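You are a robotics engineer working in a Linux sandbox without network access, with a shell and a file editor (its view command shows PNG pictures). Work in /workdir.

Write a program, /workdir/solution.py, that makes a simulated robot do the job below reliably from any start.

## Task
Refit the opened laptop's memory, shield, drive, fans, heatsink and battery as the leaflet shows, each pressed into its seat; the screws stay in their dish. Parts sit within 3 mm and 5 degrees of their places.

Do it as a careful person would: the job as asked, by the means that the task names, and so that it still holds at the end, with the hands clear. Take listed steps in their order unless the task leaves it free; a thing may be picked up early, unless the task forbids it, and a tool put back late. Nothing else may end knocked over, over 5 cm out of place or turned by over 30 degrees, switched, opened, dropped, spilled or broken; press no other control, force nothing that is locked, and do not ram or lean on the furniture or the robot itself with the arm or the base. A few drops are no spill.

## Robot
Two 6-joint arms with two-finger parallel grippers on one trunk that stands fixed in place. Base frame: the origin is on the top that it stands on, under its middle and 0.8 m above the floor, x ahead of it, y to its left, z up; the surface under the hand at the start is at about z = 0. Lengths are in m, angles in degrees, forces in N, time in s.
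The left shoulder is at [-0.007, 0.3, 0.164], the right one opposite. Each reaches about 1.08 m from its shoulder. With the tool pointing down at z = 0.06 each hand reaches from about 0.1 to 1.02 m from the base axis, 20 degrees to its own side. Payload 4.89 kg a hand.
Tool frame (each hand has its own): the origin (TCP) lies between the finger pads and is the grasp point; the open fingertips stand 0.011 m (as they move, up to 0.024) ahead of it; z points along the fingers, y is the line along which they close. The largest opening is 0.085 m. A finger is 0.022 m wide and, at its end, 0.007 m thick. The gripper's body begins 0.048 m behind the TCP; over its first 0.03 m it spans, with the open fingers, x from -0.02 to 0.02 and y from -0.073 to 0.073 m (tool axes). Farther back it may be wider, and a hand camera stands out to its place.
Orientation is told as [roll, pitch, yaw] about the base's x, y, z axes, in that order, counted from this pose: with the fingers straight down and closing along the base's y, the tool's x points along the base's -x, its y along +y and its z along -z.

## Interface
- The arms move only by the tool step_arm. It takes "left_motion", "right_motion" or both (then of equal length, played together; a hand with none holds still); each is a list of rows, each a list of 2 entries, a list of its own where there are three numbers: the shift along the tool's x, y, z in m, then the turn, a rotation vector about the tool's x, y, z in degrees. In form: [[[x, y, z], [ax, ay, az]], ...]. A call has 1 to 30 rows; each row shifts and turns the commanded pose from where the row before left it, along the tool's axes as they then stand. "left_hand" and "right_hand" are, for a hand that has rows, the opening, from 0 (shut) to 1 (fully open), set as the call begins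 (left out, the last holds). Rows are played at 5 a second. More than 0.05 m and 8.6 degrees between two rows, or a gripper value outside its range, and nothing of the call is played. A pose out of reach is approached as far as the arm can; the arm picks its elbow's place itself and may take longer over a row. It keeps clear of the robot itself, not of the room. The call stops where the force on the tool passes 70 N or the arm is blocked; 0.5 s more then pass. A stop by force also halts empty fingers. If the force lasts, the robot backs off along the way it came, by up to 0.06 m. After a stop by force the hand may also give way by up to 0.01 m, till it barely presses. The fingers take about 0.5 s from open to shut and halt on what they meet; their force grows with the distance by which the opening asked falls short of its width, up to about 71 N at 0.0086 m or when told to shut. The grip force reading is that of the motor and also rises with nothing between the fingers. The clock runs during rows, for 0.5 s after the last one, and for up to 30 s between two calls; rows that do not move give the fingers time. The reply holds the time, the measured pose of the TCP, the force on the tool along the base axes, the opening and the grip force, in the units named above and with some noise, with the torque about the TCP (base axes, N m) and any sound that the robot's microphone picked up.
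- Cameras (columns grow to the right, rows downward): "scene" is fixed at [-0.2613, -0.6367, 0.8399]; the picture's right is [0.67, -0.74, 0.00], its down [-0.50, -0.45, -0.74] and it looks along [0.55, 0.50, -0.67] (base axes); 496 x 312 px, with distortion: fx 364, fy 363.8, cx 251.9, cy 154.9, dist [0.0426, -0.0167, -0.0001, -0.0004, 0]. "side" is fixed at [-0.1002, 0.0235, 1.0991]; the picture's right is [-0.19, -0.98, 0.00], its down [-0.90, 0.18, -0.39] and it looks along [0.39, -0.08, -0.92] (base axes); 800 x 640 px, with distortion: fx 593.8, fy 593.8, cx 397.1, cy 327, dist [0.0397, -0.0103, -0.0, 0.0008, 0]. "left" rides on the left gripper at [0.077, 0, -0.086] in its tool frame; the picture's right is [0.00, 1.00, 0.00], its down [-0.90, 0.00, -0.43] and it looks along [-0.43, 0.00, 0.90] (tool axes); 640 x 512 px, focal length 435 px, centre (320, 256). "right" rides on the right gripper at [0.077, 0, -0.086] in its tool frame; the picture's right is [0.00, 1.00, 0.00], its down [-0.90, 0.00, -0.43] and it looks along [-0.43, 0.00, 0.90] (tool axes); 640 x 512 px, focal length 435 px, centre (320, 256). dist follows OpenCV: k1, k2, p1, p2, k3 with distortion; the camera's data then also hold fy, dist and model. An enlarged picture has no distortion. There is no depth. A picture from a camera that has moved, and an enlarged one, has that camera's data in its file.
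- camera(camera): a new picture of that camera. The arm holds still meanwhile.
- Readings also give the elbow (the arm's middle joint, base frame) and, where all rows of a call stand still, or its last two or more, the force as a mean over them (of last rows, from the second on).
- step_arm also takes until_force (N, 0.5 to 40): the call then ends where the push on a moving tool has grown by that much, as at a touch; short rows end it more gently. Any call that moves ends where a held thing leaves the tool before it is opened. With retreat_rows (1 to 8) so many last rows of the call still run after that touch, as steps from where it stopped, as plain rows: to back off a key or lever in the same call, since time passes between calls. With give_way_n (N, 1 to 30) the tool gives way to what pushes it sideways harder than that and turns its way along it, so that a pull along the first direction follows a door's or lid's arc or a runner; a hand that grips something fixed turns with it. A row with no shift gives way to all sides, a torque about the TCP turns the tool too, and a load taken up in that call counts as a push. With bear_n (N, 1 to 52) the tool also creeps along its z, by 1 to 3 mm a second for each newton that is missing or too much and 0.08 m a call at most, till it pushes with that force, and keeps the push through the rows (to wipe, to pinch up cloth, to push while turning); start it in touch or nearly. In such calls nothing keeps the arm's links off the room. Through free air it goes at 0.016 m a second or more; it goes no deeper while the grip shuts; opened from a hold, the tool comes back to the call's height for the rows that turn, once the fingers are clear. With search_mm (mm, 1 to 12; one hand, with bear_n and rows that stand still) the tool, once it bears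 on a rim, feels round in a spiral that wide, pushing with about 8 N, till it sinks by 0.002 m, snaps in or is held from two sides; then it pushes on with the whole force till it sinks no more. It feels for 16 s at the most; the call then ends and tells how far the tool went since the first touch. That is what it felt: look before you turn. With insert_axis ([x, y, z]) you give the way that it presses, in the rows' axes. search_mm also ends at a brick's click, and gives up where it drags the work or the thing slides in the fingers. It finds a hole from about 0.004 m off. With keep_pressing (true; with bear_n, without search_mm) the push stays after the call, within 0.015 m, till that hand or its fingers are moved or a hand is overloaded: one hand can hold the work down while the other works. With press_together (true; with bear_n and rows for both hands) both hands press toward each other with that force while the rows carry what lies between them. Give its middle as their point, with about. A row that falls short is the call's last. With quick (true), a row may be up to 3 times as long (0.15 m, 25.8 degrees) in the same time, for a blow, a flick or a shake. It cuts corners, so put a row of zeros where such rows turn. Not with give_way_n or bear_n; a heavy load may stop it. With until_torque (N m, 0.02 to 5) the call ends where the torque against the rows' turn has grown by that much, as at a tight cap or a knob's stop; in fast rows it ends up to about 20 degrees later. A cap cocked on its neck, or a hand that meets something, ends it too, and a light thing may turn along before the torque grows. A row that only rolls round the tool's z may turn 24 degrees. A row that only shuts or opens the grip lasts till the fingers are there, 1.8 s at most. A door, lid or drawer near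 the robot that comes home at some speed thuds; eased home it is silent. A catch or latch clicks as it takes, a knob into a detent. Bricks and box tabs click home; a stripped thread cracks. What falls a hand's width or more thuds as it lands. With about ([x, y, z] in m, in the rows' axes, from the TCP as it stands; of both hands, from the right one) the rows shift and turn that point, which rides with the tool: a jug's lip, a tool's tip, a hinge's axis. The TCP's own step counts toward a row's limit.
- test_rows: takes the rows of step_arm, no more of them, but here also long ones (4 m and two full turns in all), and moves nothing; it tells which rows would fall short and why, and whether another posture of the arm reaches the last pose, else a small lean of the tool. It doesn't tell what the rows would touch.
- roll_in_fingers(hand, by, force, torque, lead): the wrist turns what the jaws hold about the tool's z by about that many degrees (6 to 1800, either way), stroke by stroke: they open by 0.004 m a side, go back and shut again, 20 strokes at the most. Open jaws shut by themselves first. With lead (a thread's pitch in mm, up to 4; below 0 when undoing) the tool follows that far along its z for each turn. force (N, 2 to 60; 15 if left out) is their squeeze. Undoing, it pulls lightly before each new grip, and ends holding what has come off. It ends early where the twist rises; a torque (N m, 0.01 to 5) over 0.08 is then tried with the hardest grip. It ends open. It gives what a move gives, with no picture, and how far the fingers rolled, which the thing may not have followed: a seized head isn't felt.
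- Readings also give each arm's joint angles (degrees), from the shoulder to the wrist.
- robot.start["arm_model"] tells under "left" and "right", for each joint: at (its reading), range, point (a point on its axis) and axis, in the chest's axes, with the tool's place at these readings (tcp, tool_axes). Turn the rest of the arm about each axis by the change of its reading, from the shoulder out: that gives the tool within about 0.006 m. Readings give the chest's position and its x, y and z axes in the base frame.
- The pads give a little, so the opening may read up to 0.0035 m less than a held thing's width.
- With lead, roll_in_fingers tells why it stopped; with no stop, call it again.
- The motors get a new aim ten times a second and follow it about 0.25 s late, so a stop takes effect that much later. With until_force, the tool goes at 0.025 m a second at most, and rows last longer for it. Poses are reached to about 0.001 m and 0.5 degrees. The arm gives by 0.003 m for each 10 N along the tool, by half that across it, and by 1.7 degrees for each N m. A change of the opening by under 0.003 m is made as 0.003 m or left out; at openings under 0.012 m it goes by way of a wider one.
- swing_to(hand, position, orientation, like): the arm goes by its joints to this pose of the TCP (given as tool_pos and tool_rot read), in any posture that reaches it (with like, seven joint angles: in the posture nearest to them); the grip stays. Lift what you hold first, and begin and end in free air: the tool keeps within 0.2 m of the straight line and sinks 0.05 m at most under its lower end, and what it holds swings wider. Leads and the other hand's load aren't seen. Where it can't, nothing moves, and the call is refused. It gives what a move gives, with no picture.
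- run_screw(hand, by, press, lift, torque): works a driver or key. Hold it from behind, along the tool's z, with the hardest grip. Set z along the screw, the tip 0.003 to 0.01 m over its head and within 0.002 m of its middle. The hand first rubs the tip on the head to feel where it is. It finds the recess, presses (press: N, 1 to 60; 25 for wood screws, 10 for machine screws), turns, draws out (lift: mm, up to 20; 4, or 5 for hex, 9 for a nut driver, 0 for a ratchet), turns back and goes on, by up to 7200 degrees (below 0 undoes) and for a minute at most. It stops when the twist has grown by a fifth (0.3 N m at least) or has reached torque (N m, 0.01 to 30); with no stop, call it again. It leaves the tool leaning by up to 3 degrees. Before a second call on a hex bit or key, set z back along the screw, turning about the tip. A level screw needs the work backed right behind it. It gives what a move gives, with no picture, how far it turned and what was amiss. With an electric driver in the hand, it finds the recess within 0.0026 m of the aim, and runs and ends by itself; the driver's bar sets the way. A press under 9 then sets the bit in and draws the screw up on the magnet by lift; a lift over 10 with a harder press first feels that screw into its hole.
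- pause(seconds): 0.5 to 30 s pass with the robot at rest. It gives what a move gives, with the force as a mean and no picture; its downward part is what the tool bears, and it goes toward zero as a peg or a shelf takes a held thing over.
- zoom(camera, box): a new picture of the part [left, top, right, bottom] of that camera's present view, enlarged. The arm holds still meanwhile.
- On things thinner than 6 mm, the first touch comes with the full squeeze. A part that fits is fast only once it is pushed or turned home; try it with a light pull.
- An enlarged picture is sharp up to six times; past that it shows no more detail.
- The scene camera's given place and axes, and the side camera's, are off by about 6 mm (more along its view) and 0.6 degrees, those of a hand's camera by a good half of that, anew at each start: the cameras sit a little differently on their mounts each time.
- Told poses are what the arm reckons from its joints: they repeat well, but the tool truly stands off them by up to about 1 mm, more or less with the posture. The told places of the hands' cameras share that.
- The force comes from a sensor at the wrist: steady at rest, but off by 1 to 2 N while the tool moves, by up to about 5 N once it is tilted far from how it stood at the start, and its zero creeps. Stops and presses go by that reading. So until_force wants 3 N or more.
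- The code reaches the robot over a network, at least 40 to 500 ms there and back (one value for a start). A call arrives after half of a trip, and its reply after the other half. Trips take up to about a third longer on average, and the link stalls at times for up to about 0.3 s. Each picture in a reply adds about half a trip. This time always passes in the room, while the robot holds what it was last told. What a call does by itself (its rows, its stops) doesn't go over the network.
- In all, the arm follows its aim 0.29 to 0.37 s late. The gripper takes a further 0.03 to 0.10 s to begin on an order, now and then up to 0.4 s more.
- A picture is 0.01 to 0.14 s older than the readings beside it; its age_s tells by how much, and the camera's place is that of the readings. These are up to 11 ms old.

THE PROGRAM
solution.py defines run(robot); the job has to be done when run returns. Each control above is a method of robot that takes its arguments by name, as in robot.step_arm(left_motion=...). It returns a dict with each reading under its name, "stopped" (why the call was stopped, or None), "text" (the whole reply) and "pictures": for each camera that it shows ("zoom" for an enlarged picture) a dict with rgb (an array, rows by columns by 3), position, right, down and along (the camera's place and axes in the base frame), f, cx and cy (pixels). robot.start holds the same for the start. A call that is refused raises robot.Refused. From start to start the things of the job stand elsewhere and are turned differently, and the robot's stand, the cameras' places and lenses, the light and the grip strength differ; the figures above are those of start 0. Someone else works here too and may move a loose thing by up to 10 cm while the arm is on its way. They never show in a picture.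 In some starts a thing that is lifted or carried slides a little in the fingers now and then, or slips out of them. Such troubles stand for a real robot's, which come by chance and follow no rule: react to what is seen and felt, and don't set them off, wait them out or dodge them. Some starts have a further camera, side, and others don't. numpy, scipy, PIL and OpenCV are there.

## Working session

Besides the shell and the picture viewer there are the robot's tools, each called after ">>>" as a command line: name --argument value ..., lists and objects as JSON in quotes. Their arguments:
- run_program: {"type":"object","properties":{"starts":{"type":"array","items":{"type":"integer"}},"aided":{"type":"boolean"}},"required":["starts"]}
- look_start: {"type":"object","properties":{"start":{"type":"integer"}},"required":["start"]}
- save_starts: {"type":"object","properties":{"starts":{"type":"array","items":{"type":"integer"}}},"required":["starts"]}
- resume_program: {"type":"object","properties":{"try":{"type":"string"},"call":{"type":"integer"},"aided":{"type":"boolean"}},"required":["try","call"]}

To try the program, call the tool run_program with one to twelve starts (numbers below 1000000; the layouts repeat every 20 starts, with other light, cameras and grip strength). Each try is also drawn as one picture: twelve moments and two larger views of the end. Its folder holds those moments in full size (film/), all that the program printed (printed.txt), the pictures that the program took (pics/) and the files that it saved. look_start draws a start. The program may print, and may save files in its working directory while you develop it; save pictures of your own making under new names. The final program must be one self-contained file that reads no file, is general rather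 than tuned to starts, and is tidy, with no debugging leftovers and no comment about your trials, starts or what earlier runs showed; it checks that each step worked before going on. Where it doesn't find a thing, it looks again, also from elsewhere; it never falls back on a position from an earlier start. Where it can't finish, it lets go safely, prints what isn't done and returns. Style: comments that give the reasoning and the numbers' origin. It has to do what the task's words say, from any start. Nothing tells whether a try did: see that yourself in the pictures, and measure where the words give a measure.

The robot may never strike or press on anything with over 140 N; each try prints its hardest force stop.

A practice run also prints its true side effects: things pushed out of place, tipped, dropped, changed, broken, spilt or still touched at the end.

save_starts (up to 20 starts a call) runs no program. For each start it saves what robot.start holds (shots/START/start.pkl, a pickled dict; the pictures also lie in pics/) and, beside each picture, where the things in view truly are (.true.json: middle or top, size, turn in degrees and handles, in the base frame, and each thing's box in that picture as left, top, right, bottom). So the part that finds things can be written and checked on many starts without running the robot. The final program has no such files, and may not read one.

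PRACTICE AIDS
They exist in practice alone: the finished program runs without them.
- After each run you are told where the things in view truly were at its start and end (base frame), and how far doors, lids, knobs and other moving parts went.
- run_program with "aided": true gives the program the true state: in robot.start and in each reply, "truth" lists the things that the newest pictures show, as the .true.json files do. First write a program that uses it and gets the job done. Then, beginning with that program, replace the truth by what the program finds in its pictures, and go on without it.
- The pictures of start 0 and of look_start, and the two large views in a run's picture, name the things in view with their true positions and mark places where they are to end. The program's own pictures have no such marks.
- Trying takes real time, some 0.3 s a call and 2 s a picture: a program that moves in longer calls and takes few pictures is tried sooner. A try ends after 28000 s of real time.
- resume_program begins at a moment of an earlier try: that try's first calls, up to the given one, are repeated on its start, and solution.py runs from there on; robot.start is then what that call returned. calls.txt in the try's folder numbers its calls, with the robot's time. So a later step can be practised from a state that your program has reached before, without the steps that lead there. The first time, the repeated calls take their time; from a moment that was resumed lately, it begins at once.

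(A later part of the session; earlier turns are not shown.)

```bash
cd /workdir && ls && wc -l src/* && cat mk.sh res.py lg.sh && cat src/a_head.py src/d_arm.py
```

```text
ba.py
ba_bat.pkl
ba_lap.pkl
ba_parts.pkl
dv.py
e1.py
e10.py
e11.py
e12.py
e13.py
e14.py
e2.py
e3.py
e4.py
e5.py
e6.py
e7.py
e8.py
e9.py
extra.py
goon.py
hm.py
lg.sh
mk.sh
mk1.py
mk2.py
mk3.py
mont.py
olib.py
or2.py
pics
po.pkl
res.py
rf.py
rf1.py
rf2.py
rf3.py
rf4.py
rf5.py
rm.py
runs
shots
solution.py
src
start0
sv.py
t1.py
t2.py
t3.py
t4.pkl
t4.py
t5.py
t6.py
t7.py
t8.py
tab.py
v
xlib.py
   78 src/a_head.py
   45 src/b_draw0.py
  102 src/b_draw1.py
  172 src/c_vision.py
  203 src/d_arm.py
  405 src/e_job.py
  165 src/m0.py
   93 src/z_dev.py
 1263 total
#!/bin/sh
# mk.sh            final program;  mk.sh dev [extra.py]  with logging
cd /workdir
cat src/a_head.py src/b_draw0.py src/b_draw1.py src/c_vision.py src/d_arm.py src/e_job.py > solution.py
[ -n "$1" ] && cat src/z_dev.py $2 >> solution.py
python3 -c "import solution"
# res.py RUN CALL < body : builds solution.py that goes on from that call with the job's state
import sys,pickle,glob,os,textwrap
r,call=sys.argv[1].split('_'),int(sys.argv[2]); d=glob.glob('/workdir/runs/%03d_start%s'%(int(r[0]),r[1] if r[1:] else '*'))[0]
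st=pickle.load(open(d+'/states.pkl','rb'))[call]
open('/workdir/extra.py','w').write('\ndef dev_run(robot):\n    job = restore(robot, %r, %d); arm = job.arm\n'%(st,call)+textwrap.indent(sys.stdin.read(),'    '))
os.system('/workdir/mk.sh dev extra.py'); print(os.path.relpath(d,'/workdir'),call)
#!/bin/sh
# lg.sh RUN_startS [from] [to] : the main lines of the log;  with V=1 also the moves
f=$(ls /workdir/runs/*$1/log.txt)
if [ -n "$V" ]; then pat="  locate "; else pat="  locate \|TRUE\| tip \[\| offset "; fi
( [ -n "$L" ] && cat $f || grep -v "$pat" $f; [ -z "$V" ] && grep "heard\|blocked" $f ) | sort -n -s -k1,1 | awk -v a=${2:-0} -v b=${3:-99999} '$1+0>=a && $1+0<=b' | sed 's/^ *\([0-9]*\) *[0-9.]* */\1 /; s/ROW[0-9]*he force on the tool changed by*/touch/; s/stopped in row [0-9]* (.\{0,8\}he force on the tool changed by*/touch/; s/  */ /g; s/{.until_force.: 3.5}/dn/' | cut -c1-170
import contextlib
import itertools
import re

import cv2
import numpy as np
from scipy import fft
from scipy.optimize import least_squares
from scipy.spatial.transform import Rotation

MM = 0.001
UP = np.array([0., 0., 1.])


class Trouble(Exception):
    """A step did not work; the message says how."""


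class Slip(Trouble):
    """The robot ended a move because what it held seemed to leave the fingers."""


# ---------------------------------------------------------------- poses (4 x 4, metres, degrees)

def frame(position=(0, 0, 0), turn=(0, 0, 0)):
    """The pose with this origin, turned by this rotation vector."""
    pose = np.eye(4)
    pose[:3, :3] = Rotation.from_rotvec(turn, degrees=True).as_matrix()
    pose[:3, 3] = position
    return pose


def level(position, yaw=0.):
    return frame(position, UP * yaw)


def leaning(position, yaw, lean, roll=0.):
    """A pose from the angles in which the robot tells its tool's orientation."""
    return frame(position, Rotation.from_euler('xyz', [roll, lean, yaw], degrees=True).as_rotvec(degrees=True))


def raised(pose, height):
    return frame(UP * height) @ pose


def inverse(pose):
    return np.linalg.inv(pose)


def carry(pose, points):
    return np.asarray(points, float) @ pose[:3, :3].T + pose[:3, 3]


def turn_of(pose):
    return Rotation.from_matrix(pose[:3, :3]).as_rotvec(degrees=True)


def yaw_of(pose):
    return np.degrees(np.arctan2(pose[1, 0], pose[0, 0]))


def tilt_of(pose):
    return np.degrees(np.arccos(min(1., pose[2, 2])))


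def flat(pose):
    return level(pose[:3, 3], yaw_of(pose))


def wrap(angle):
    return (angle + 180) % 360 - 180


def tip_ahead(width):
    """How far the fingertips stand ahead of the TCP: they swing on 55 mm links (24 mm shut, 11 mm open)."""
    return np.sqrt(0.055 ** 2 - (width / 2 - 0.006) ** 2) - 0.0307


# ---------------------------------------------------------------- the arms
# A hand's frame is its tool frame turned half round y: z points up the fingers, and yaw 0, lean 0 is straight down.

TO_TOOL = np.array([-1, 1, -1])
STILL = [[0, 0, 0], [0, 0, 0]]
OPEN, FINGER = 0.085, 0.022  # the widest opening, and a finger's breadth
TOUCH = 3.5  # N, just over the force reading's error in motion
CAMERA = np.array([-0.077, 0, 0.086])  # the hand camera's place in the hand's frame
# Shoulder to wrist, in m: the elbow folds to 164 degrees, and the two links are 0.82 m long.
SHORTEST, LONGEST = 0.166, 0.79
# A shelf hangs over the bench from this x and z on; the wrist's joints are 0.06 m thick round their middles.
SHELF, ROOM = np.array([0.5, 0.48]), 0.08
CLEAR = 0.09  # TCP height at which the empty fingers pass over everything on the bench


class Link:
    """The line to the robot: its latest readings, and every sound so far."""

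    def __init__(self, robot):
        self.robot, self.now, self.sounds = robot, robot.start, []

    def call(self, name, **arguments):
        try:
            reply = getattr(self.robot, name)(**arguments)
        except self.robot.Refused as refusal:
            raise Trouble(f'{name} was refused: {refusal}') from refusal
        self.now = {**self.now, **reply}
        for text in reply['text'].splitlines():
            if text.startswith('heard'):
                self.sounds += re.findall('snap|pop', text)
        return reply


class Arm:
    def __init__(self, link, name):
        self.link, self.name = link, name
        self.side = 1 if name == 'left' else -1
        start = link.robot.start
        self.base = np.add(start['chest position'], start['arm_model'][name]['point'][0])
        self.mount, self.calibrated = np.eye(4), False

    def read(self, what):
        return self.link.now[f'{self.name}_{what}']

    @property
    def pose(self):
        return leaning(self.read('tool_pos'), *self.read('tool_rot')[::-1])

    @property
    def width(self):
        return self.read('grip_width')

    @property
    def tip(self):
        return carry(self.pose, -UP * tip_ahead(self.width))

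    def look(self):
        picture = self.link.call('camera', camera=self.name)['pictures'][self.name]
        return View(picture, self.mount, self.pose, self.width)

    def posture(self, pose):
        """What a pose needs: the heading of the arm's plane, the span from shoulder to wrist, and room by the shelf.

        From the arm model: the wrist is 0.242 m up the hand, 0.134 m beside the arm's plane, on a 0.1 m link.
        """
        wrist = carry(pose, UP * 0.242) - self.base
        heading = np.arctan2(wrist[1], wrist[0]) + self.side * np.arcsin(min(1, 0.134 / np.hypot(*wrist[:2])))
        ahead = np.array([np.cos(heading), np.sin(heading), 0])
        link = np.cross(np.cross(UP, ahead), pose[:3, 2])
        bend = wrist - 0.1 * link / np.linalg.norm(link)
        forearm = ahead * (bend @ ahead) + UP * bend[2]
        room = min(np.linalg.norm(np.maximum(SHELF - (self.base + joint)[::2], 0)) for joint in (wrist, bend, forearm))
        return np.degrees(heading), np.linalg.norm(forearm) if bend @ ahead > 0.05 else 0., room

    def reaches(self, pose):
        heading, span, room = self.posture(pose)
        return SHORTEST + 0.004 < span < LONGEST and abs(wrap(yaw_of(pose) - heading)) < 165 and room > ROOM + 0.004

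    def unwound(self, pose):
        """Position, yaw, lean and roll, with the yaw counted as the last joint has to turn for it."""
        roll, lean, yaw = Rotation.from_matrix(pose[:3, :3]).as_euler('xyz', degrees=True)
        heading = self.posture(pose)[0]
        return np.r_[pose[:3, 3], heading + wrap(yaw - heading), lean, roll]

    def rows(self, rows, width=None, **options):
        """Plays the rows; gives why the robot stopped them, or None."""
        if width is not None:
            options[f'{self.name}_hand'] = float(np.clip(width / OPEN, 0, 1))
        for first in range(0, len(rows), 30):
            stopped = self.link.call('step_arm', **{f'{self.name}_motion': rows[first:first + 30]}, **options)['stopped']
            if stopped:
                return stopped

    def row(self, shift, turn=(0, 0, 0)):
        """The row for a shift and a turn along the base's axes."""
        return [(TO_TOOL * (np.asarray(step) @ self.pose[:3, :3])).tolist() for step in (shift, turn)]

    def follow(self, poses, width=None, **options):
        start = self.pose
        steps = [inverse(a) @ b for a, b in zip([start] + poses, poses)]
        rows = [[(TO_TOOL * step[:3, 3]).tolist(), (TO_TOOL * turn_of(step)).tolist()] for step in steps]
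        stopped = self.rows(rows + [STILL], width, **options) or ''
        # Out of reach the arm falls short without a word, so its arrival is checked.
        if np.linalg.norm((self.pose - poses[-1])[:3, 3]) < 0.005:
            return
        if 'left the tool' in stopped:
            raise Slip('the load shifted')
        if stopped:
            back = (start - self.pose)[:3, 3]
            self.shift(back * min(1, 0.03 / (np.linalg.norm(back) + MM)))
        raise Trouble(f'the {self.name} hand did not arrive: {stopped or "out of reach"}')

    def move(self, goal, width=None, stride=0.03, **options):
        """A straight move, bent away from the shelf, and outward where the arm could not fold enough."""
        start, end = self.unwound(self.pose), self.unwound(goal)
        count = max(np.linalg.norm((end - start)[:3]) / stride, np.linalg.norm((end - start)[3:]) / (200 * stride))
        poses = [leaning(step[:3], *step[3:]) for step in np.linspace(start, end, int(count) + 2)[1:]]
        for pose in poses:
            while self.posture(pose)[2] < ROOM:
                pose[:3:2, 3] -= MM
            outward = pose[:2, 3] - self.base[:2]
            while self.posture(pose)[1] < SHORTEST:
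                pose[:2, 3] += 0.002 * outward / np.linalg.norm(outward)
        self.follow(poses, width, **options)

    def travel(self, goal, height, width=None, stride=0.03):
        """Up, across with the TCP at least this high, and down."""
        for pose in self.pose, goal:
            if pose[2, 3] < height - 0.005:
                self.move(raised(pose, height - pose[2, 3]), None if pose is not goal else width, stride)
        self.move(goal, width, stride)

    def settle(self, goal):
        """The last millimetres: the arm takes aims in whole millimetres and half degrees, so only those are asked."""
        for _ in range(4):
            shift = np.round((goal - self.pose)[:3, 3] / (1.05 * MM)) * MM
            turn = np.round(turn_of(goal @ inverse(self.pose)) / 0.55) * 0.5
            if not (shift.any() or turn.any()):
                return
            self.rows([self.row(shift, turn), STILL])

    def descend(self, goal):
        """To a pose close over something: in line with it first, then down, and no farther than a touch."""
        above = raised(goal, self.pose[2, 3] - goal[2, 3])
        if np.linalg.norm((above - self.pose)[:2, 3]) > 0.002 or np.linalg.norm(turn_of(above @ inverse(self.pose))) > 1:
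            self.move(above, stride=0.006)
        if not self.lower(self.pose[2, 3] - goal[2, 3], 0.003):
            self.settle(goal)

    def shift(self, way, stride=0.01, width=None, **options):
        count = int(np.linalg.norm(way) / stride) + 1
        return self.rows([self.row(np.divide(way, count))] * count, width, **options)

    def lower(self, depth, stride=0.001):
        """Straight down by whole millimetres; gives whether it touched something on the way."""
        return depth > 0.5 * MM and bool(self.shift(-UP * round(depth, 3), stride, until_force=TOUCH))

    def bearing(self, force):
        """The options with which rows keep up a downward push."""
        return {'bear_n': force, 'insert_axis': self.row(-UP)[0]}

    def push(self, force):
        """Under load the arm spreads outward with 0.3 of the force; giving way keeps that from dragging the work."""
        self.rows([STILL] * 8, give_way_n=2, **self.bearing(force))

    def fingers(self, width):
        self.rows([STILL] * 3, width)

    def around(self, radius, bearing, height=0.28):
        return level(carry(level(self.base * [1, 1, 0], bearing), (radius, 0, height)), bearing)

    def swing(self, bearing):
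        """Round its own base on a tight circle, which stays in front of the shelf and above the bench's things."""
        start = np.degrees(np.arctan2(*(self.pose[:2, 3] - self.base[:2])[::-1]))
        height = max(self.pose[2, 3], 0.12)
        self.travel(self.around(0.3, start, height), height, OPEN)
        self.move(self.around(0.3, start))
        self.follow([self.around(0.3, step) for step in np.linspace(start, bearing, int(abs(bearing - start) / 7) + 2)[1:]])

    def park(self):
        """Out to its side, so that the other arm can work right up to this one's base."""
        self.swing(125 * self.side)
        self.move(self.around(0.45, 130 * self.side))

    def unpark(self):
        self.swing(0)

    def draw_back(self):
        """Away from the shelf, level, and outward so that the hands do not meet."""
        back = self.pose[0, 3] - 0.32
        if back > 0:
            self.shift(np.array([-back, 0.4 * back * self.side, 0]), 0.03)

    def lookout(self, point, distance, yaw=0.):
        """A pose in reach from which the point shows above the fingers, or None."""
        for lean in (12, 20, 28, 4, -4, -12, -20, -28):
            pose = leaning((0, 0, 0), yaw, lean)
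            # The upper middle of the picture lies 14 degrees ahead of the fingers' direction.
            pose[:3, 3] = point - carry(pose, CAMERA + distance * np.array([0.24, 0, -0.97]))
            if self.reaches(pose):
                return pose
```

```bash
cd /workdir && cat src/e_job.py
```

```text
# ---------------------------------------------------------------- the parts
# Outlines alone fit look-alikes too (a blue module, a black drive, the shield's own bed), and fit either way round.
# These tests tell them apart; each ratio lies between what the thing itself gives and what they give.

def green_board(colours):
    red, green, blue = np.median(colours(-10, -6, -25, 25), 0)
    return green > 1.1 * max(red, blue)


def teal_with_contacts(colours):
    red, green, blue = np.median(colours(-4, 4, -25, 25), 0)
    return min(green, blue) > 1.3 * red and np.median(colours(-8, 8, 38.3, 38.8)[:, 0]) > 1.5 * red


def plain_with_mark(colours):
    lid = colours(-16, -2, -30, 30).mean(1)
    mark, around = colours(3, 7, -8.5, -5.5), colours(-1, 11, -13, -1)
    return lid.std() < 0.15 * lid.mean() and np.median(mark) < 0.95 * np.median(around)


def brown_plate(colours):
    plate, hub = np.median(colours(-42, -28, -12, 12), 0), np.median(colours(-7, 7, -7, 7), 0)
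    return plate[0] / plate[2] > 1.17 * hub[0] / hub[2]  # against the grey hub, which shares the light's colour


def black_plate(colours):
    return not brown_plate(colours)


def dark_with_label(colours):
    return np.median(colours(-12, 12, -127, -97)) > 2 * np.median(colours(-25, 25, -85, -50))


class Part:
    """Lengths are given in mm.

    seat: of the part's origin in the laptop, once it has snapped in. grip: x, y and yaw of the hand on the part.
    width: between the pads there. squeeze: how much narrower the jaws are asked to be, at about 7 N a millimetre.
    release: the height over the seat at which the fingertips are just clear of what stands beside it.
    presses: where to push it home. carry: the height of its top on the way.
    """

    def __init__(self, name, drawing, test, seat, grip, width, release, presses, squeeze=2.8, carry=52):
        self.name, self.drawing, self.test = name, drawing, test
        self.seat = level(np.multiply(seat, MM))
        self.grip = level((grip[0] * MM, grip[1] * MM, -OVERLAP), grip[2])
        self.width, self.squeeze, self.release, self.carry = np.multiply((width, squeeze, release, carry), MM)
        self.presses = np.multiply(presses, MM)

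    def hold(self, turn, lean):
        """The hand's pose in the part's frame, turned half round or not, and leaning about the closing line."""
        # A leaning finger reaches down with one corner; the strip of pad that meets the part is centred on the grip.
        corner = np.sign(lean) * FINGER / 2
        strip = np.sign(lean) * min(FINGER, OVERLAP / np.tan(np.radians(abs(lean) or 1))) / 2
        return (self.grip @ level((0, 0, 0), turn) @ frame((strip, 0, 0), (0, lean, 0))
                @ frame((-corner, 0, tip_ahead(self.width))))

    def looks_right(self, view, pose):
        return self.test is None or self.test(lambda *patch: view.colours(pose, *patch))


OVERLAP = 0.0043  # of the fingertips below a part's top: under 3 mm they slide off, and its rest is 5 mm down

# In the leaflet's order. Seats: screw holes over their bosses, the rest as the leaflet's view from above has them.
PARTS = [
    Part('memory', MEMORY, green_board, (-73, 29.9, 12.1), (0, 0, 0), 67.2, 4, [(2, 0, 0.9)]),
    Part('drive', DRIVE, teal_with_contacts, (-110.9, -4.4, 12.8), (0, 0, 0), 80, 5.5, [(3, 0, 0)]),
    Part('shield', SHIELD, plain_with_mark, (-75, 29.9, 14.4), (0, 0, 0), 74, 2, [(0, 0, 0)]),
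    Part('brown fan', BROWN_FAN, brown_plate, (-15.9, 118.1, 14.2), (-6.2, -2.7, 1.2), 69.3, 1, [(-28, 0, 0)]),
    Part('black fan', BLACK_FAN, black_plate, (-17.8, -115.1, 14.2), (-6.2, 2.3, -1.5), 70.8, 1, [(-28, 0, 0)]),
    Part('heatsink', HEATSINK, None, (-37.9, -1.4, 14.2), (-44.1, -89, 90.6), 16, 0, [(12.5, 0, -0.4)], squeeze=6),
    # The battery passes over an antenna lead that stands 50 mm high.
    Part('battery', BATTERY, dark_with_label, (74.6, -3.2, 14.2), (0, 0, 90), 62, 0, [(0, 0, 0)], squeeze=5, carry=68),
]


# ---------------------------------------------------------------- finding things

LIKELY = 0.45  # share of fitting edges worth a closer look: clutter gives about 0.4, the thing itself 0.55 to 1


class Bench:
    """What is known of the laptop and the parts, and the means to look for them."""

    def __init__(self, robot):
        self.link = Link(robot)
        self.arms = [Arm(self.link, 'left'), Arm(self.link, 'right')]
        self.laptop = None
        self.places = {}  # where each part was last seen
        self.seated = {}  # where each fitted part sits in the laptop
        self.overviews = {}  # the latest picture of each strip of the bench

    def use(self, arm):
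        if arm is not self.arm:
            self.arm.park()
            self.arm = arm
            arm.unpark()

    def covers(self, laptop):
        return [(part.drawing, laptop @ pose) for part, pose in self.seated.items()]

    def look_at(self, point, distance, yaws, count):
        """Up to count pictures of a point, from the first of these yaws that are in reach."""
        poses = [self.arm.lookout(point, distance, yaw) for yaw in yaws]
        views = []
        for pose in [pose for pose in poses if pose is not None][:count]:
            self.arm.travel(pose, CLEAR, OPEN)
            views.append(self.arm.look())
        return views

    def overview(self, arm, y, x=0.3, lean=12):
        """A picture of half a metre of the bench, if that arm can take it."""
        pose = leaning((x, y, 0.3), 0, lean)
        if arm.reaches(pose):
            self.use(arm)
            arm.travel(pose, CLEAR, OPEN)
            self.overviews[arm, y, x, lean] = arm.look()
            yield self.overviews[arm, y, x, lean]

    def wide_views(self, last):
        """Pictures in which to search: round where a thing was last, those at hand, then the whole bench anew."""
        at_hand = list(self.overviews.values())
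        slants = (0.3, 12), (0.3, -8), (0.24, 22)  # x and lean for the bench's middle, its back and its front
        if last is not None:
            for slant in slants:
                yield from self.overview(self.arm, last[1, 3], *slant)
        yield from reversed(at_hand)
        left, right = self.arms
        strips = [(left, -0.3), (left, 0.2), (left, 0.5), (left, 0.8), (left, -0.05), (right, -0.55), (right, -0.8)]
        for slant in slants:
            for strip in sorted(strips, key=lambda strip: strip + slant in self.overviews):
                yield from self.overview(*strip, *slant)

    def spot_laptop(self, view):
        for start in view.anywhere(LAPTOP, 0, 2):
            pose, share = fit(LAPTOP, start, [view], self.covers(start), play=(0.006, 1.5), whole=0.3)
            if share > LIKELY:
                return pose

    @staticmethod
    def spot_part(part, view):
        starts = [start @ level((0, 0, 0), turn) for start in view.anywhere(part.drawing, 0.015, 6) for turn in (0, 180)]
        found = [fit(part.drawing, start, [view], play=(0.006, 3), whole=0.8) for start in starts]
        found = [(pose, share) for pose, share in found if share > LIKELY and part.looks_right(view, pose)]
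        return max(found, key=lambda item: item[1])[0] if found else None

    def find_laptop(self):
        last = self.laptop
        if last is None or not self.calibrate(last):
            guesses = (self.spot_laptop(view) for view in self.wide_views(last))
            if not any(self.calibrate(guess) for guess in guesses if guess is not None):
                raise Trouble('the laptop is nowhere to be seen')

    def calibrate(self, guess):
        """Measures the laptop and how the camera sits on the hand: it lies flat, in one place, in every view."""
        arm, sightings = self.arm, []
        for view in self.look_at(carry(guess, (-0.02, 0, 0.01)), 0.25, (-70, 0, 70, -35, 35), 3):
            seen, share = locate(LAPTOP, guess, [view], 0.02, 4, self.covers(guess), play=(0.005, 1))
            if share > LIKELY:
                sightings.append((view.told, inverse(view.camera) @ seen))
        if len(sightings) < 3:
            return False
        corners = np.array([(x, y, 0.01) for x in (-0.08, 0.06) for y in (-0.1, 0.1)])

        def posed(x):
            return frame(x[:3] * MM, x[3:6]), level(guess[:3, 3] * [1, 1, 0] + x[6:9] * MM, yaw_of(guess) + x[9])

        def gaps(x):
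            mount, laptop = posed(x)
            return np.ravel([carry(told @ mount @ seen, corners) - carry(laptop, corners) for told, seen in sightings])

        # The mount is good to about 4 mm and 0.4 degrees, a sighting to 0.4 mm, the bench's height to 0.2 mm.
        x = least_squares(lambda x: np.r_[gaps(x) / (0.4 * MM), x[:3] / 4, x[3:6] / 0.4, x[8] / 0.2], np.zeros(10)).x
        if abs(gaps(x)).max() > 0.002:  # it was moved between the pictures
            return False
        arm.mount[:], self.laptop = posed(x)
        arm.calibrated = True
        return True

    def sight_laptop(self, views, covers):
        pose, share = locate(LAPTOP, self.laptop, views, 0.006, 2, self.covers(self.laptop) + covers,
                             play=(0.0007, 0.15), whole=0.08)
        if share < LIKELY:
            self.arm.calibrated = False  # so that it is looked for afresh
            raise Trouble('the laptop is not where it was')
        self.laptop = pose

    def plan(self, part, pose):
        """The arm, and its pose on the part, that reach both the part and its seat with the least lean."""
        options = []
        for arm, turn, lean in itertools.product(self.arms, (0, 180), range(-28, 29, 2)):
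            hold = part.hold(turn, lean)
            hands = [flat(pose) @ hold, self.laptop @ part.seat @ hold]
            if all(arm.reaches(raised(hand, height)) for hand in hands for height in (0, 0.07)):
                # With the camera on the robot's side of the hand it stays clear of the leaflet.
                behind = sum(max(0, abs(yaw_of(hand)) - 100) for hand in hands)
                options.append((abs(lean) + 6 * (arm is not self.arm) + 0.2 * behind + turn / 1000, arm, hold))
        return min(options, key=lambda option: option[0])[1:] if options else (self.arm, None)

    def find(self, part):
        """Two close pictures of the part; its pose is then in places."""
        last = self.places.get(part)
        guesses = itertools.chain([last], (self.spot_part(part, view) for view in self.wide_views(last)))
        for guess in guesses:
            if guess is None:
                continue
            self.use(self.plan(part, guess)[0])
            if not self.arm.calibrated:
                self.find_laptop()
            views = self.look_at(guess[:3, 3], max(0.19, 1.6 * part.drawing.size), (-30, 30, 0, -60, 60), 2)
            if len(views) == 2:
                pose, share = locate(part.drawing, guess, views, 0.015, 8, play=(0.006, 3))
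                if share > LIKELY and any(part.looks_right(view, pose) for view in views):
                    self.places[part] = pose
                    return views
        raise Trouble(f'the {part.name} is nowhere to be seen')


# ---------------------------------------------------------------- the job

class Job(Bench):
    def __init__(self, robot):
        super().__init__(robot)
        self.taken = None  # the hand's pose where it took what it now holds

    def offset(self, part, pose):
        return inverse(self.laptop @ part.seat) @ pose

    def inspect(self, part):
        """Finds the part; gives two pictures of it, and its offset from its seat."""
        views = self.find(part)
        pose = self.places[part]
        if np.linalg.norm(self.offset(part, pose)[:3, 3]) < 0.03:
            self.sight_laptop(views, [(part.drawing, pose)])
        return views, self.offset(part, pose)

    def feel(self, part):
        if abs(self.arm.width - part.width) > 0.003 or self.arm.read('grasp_force') < 3:
            raise Trouble(f'the {part.name} is not between the fingers')

    def pick(self, part, hold, views):
        """Takes the part; gives its pose in the hand's frame."""
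        arm = self.arm
        arm.travel(raised(self.places[part] @ hold, 0.024), CLEAR, min(part.width + 0.009, OPEN))
        close = arm.look()
        if fit(part.drawing, self.places[part], [close])[1] < LIKELY:
            raise Trouble(f'the {part.name} is not where it was')
        pose = self.places[part] = locate(part.drawing, self.places[part], views + [close], 0.003, 3)[0]
        goal = (pose if tilt_of(pose) > 1.5 else flat(pose)) @ hold  # a lesser tilt may be the measurement's
        arm.move(raised(goal, 0.011), stride=0.004)
        arm.settle(raised(goal, 0.011))
        arm.lower(0.011)
        if arm.pose[2, 3] - goal[2, 3] > 0.004:
            raise Trouble(f'the fingers find no room beside the {part.name}')
        arm.fingers(part.width - part.squeeze)
        self.feel(part)
        self.taken, self.taken_from = arm.pose, pose[:2, 3].copy()
        held = inverse(arm.pose) @ pose
        arm.shift(UP * 0.008, 0.002)
        self.bring(part, held, raised(pose, max(0.02, part.carry - pose[2, 3])), 0.01)
        return self.sight_held(part, held, arm.look())

    def bring(self, part, held, pose, stride):
        """Moves the held part to a pose. A jolt may be taken for its loss, so the fingers are asked before giving up."""
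        for _ in range(3):
            try:
                self.arm.move(pose @ inverse(held), stride=stride)
                return
            except Slip:
                pass
            finally:
                self.places[part] = self.arm.pose @ held
                self.feel(part)
        raise Trouble(f'the {part.name} keeps shifting in the fingers')

    def sight_held(self, part, held, view):
        self.feel(part)
        hand = self.arm.pose
        pose, share = locate(part.drawing, hand @ held, [view], 0.006, 6, play=(0.0005, 0.7), whole=0.1)
        if share < 0.35:
            raise Trouble(f'the {part.name} does not show in the hand as it was taken')
        return inverse(hand) @ pose

    def sight_both(self, part, held):
        """The part's pose in the hand, and the laptop's, from one picture, so that the arm's errors cancel."""
        view = self.arm.look()
        held = self.sight_held(part, held, view)
        self.sight_laptop([view], [(part.drawing, self.arm.pose @ held)])
        return held

    def place(self, part, held):
        arm = self.arm
        start, seat = flat(arm.pose @ held), self.laptop @ part.seat
        start[2, 3] = height = max(start[2, 3], part.carry)
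        # The leaflet stands just behind the laptop: first toward the robot, and any big turn over the laptop's middle.
        stops = [frame((min(0, seat[0, 3] - start[0, 3]), 0, 0)) @ start]
        if part.drawing.size > 0.1 and abs(wrap(yaw_of(start) - yaw_of(seat))) > 15:
            stops += [level((*self.laptop[:2, 3], height), yaw_of(pose)) for pose in (start, seat)]
        for stop in stops + [raised(seat, height - seat[2, 3])]:
            self.bring(part, held, stop, 0.02)
        held = self.sight_both(part, held)
        for height in part.release + 0.01, part.release + 0.003:
            for _ in range(4):
                goal = raised(self.laptop @ part.seat, height) @ inverse(held)
                arm.descend(goal)
                held = self.sight_both(part, held)
                offset = self.offset(part, arm.pose @ held)
                if abs(offset[:2, 3]).max() < 0.65 * MM and abs(yaw_of(offset)) < 0.4:
                    break
        arm.lower(offset[2, 3] - part.release)
        self.places[part] = arm.pose @ held
        self.let_go()

    def let_go(self):
        """Opens only a little before rising: a finger that met the rim would push the loose laptop along."""
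        self.taken = None
        self.arm.fingers(self.arm.width + 0.004)
        if self.arm.pose[2, 3] < CLEAR:
            self.arm.shift(UP * 0.04)

    def recover(self, part):
        """After a trouble: what is still held goes back to where it was taken, and the hand comes up empty."""
        arm = self.arm
        if self.taken is not None and arm.read('grasp_force') > 3:
            with contextlib.suppress(Trouble):
                arm.travel(raised(self.taken, 0.01), self.taken[2, 3] + 0.04, stride=0.02)
            arm.lower(arm.tip[2], 0.002)
            self.places[part][:2, 3] = self.taken_from
        self.let_go()

    def touch(self, part, hold, spot):
        """Sets the shut fingertips on a spot of the part's top; a leaning hand touches with their lower corner."""
        pose = self.places[part]
        goal = flat(pose) @ hold
        goal[:3, 3] = 0
        corner = FINGER / 2 * np.sign(round(-goal[2, 0], 1))
        goal[:3, 3] = carry(pose, spot) - carry(goal, (corner, 0, -tip_ahead(0)))
        self.arm.travel(raised(goal, 0.02), CLEAR, 0)
        self.arm.descend(raised(goal, 0.005))
        if not self.arm.lower(0.01):
            raise Trouble(f'the {part.name} is not under the fingers')

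    def slide(self, part, hold):
        """Draws the part to its seat under the fingertips, whose rubber holds better than what it lies on."""
        arm = self.arm
        self.touch(part, hold, part.presses[0])
        goal = flat(self.laptop @ part.seat) @ inverse(flat(self.places[part])) @ arm.pose
        goal[2, 3] = arm.pose[2, 3]
        arm.move(goal, stride=0.003, **arm.bearing(4))
        arm.shift(UP * 0.03, 0.005)

    def snapped(self):
        return self.link.sounds[self.heard:][-1:] == ['snap']

    def press(self, part, hold):
        """Push fits take up to 45 N; the lesser push spares those that need less."""
        for spot in part.presses:
            if self.snapped():
                return
            self.touch(part, hold, spot)
            for force in (25, 50):
                if not self.snapped():
                    self.arm.push(force)
            self.arm.shift(UP * 0.03, 0.005)

    def refit(self, part):
        """Looks, does what the part's place calls for, and looks again, until it has snapped into its seat."""
        self.heard, tried = len(self.link.sounds), []
        for _ in range(14):
            try:
                views, offset = self.inspect(part)
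                gap, skew = np.linalg.norm(offset[:2, 3]), abs(yaw_of(offset))
                if self.snapped() and gap < 0.003 and skew < 5:
                    self.seated[part] = part.seat @ offset
                    return
                hold = self.plan(part, self.places[part])[1]
                if hold is None:
                    raise Trouble(f'neither hand reaches both the {part.name} and its seat')
                if gap < 0.0018 and skew < 3 and tried[-1:] != ['press']:
                    tried.append('press')
                    self.press(part, hold)
                elif gap < 0.01 and part.release > 0.0015:
                    tried.append('slide')
                    self.slide(part, hold)
                else:
                    tried.append('carry')
                    self.place(part, self.pick(part, hold, views))
            except Trouble as trouble:
                print(f'{part.name}: {trouble}')
                self.recover(part)
        raise Trouble(f'the {part.name} is not seated')

    def begin(self):
        for arm in self.arms:
            arm.draw_back()
        self.arms[1].park()
        self.find_laptop()


def run(robot):
    job = Job(robot)
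    job.begin()
    for part in PARTS:
        job.refit(part)
```

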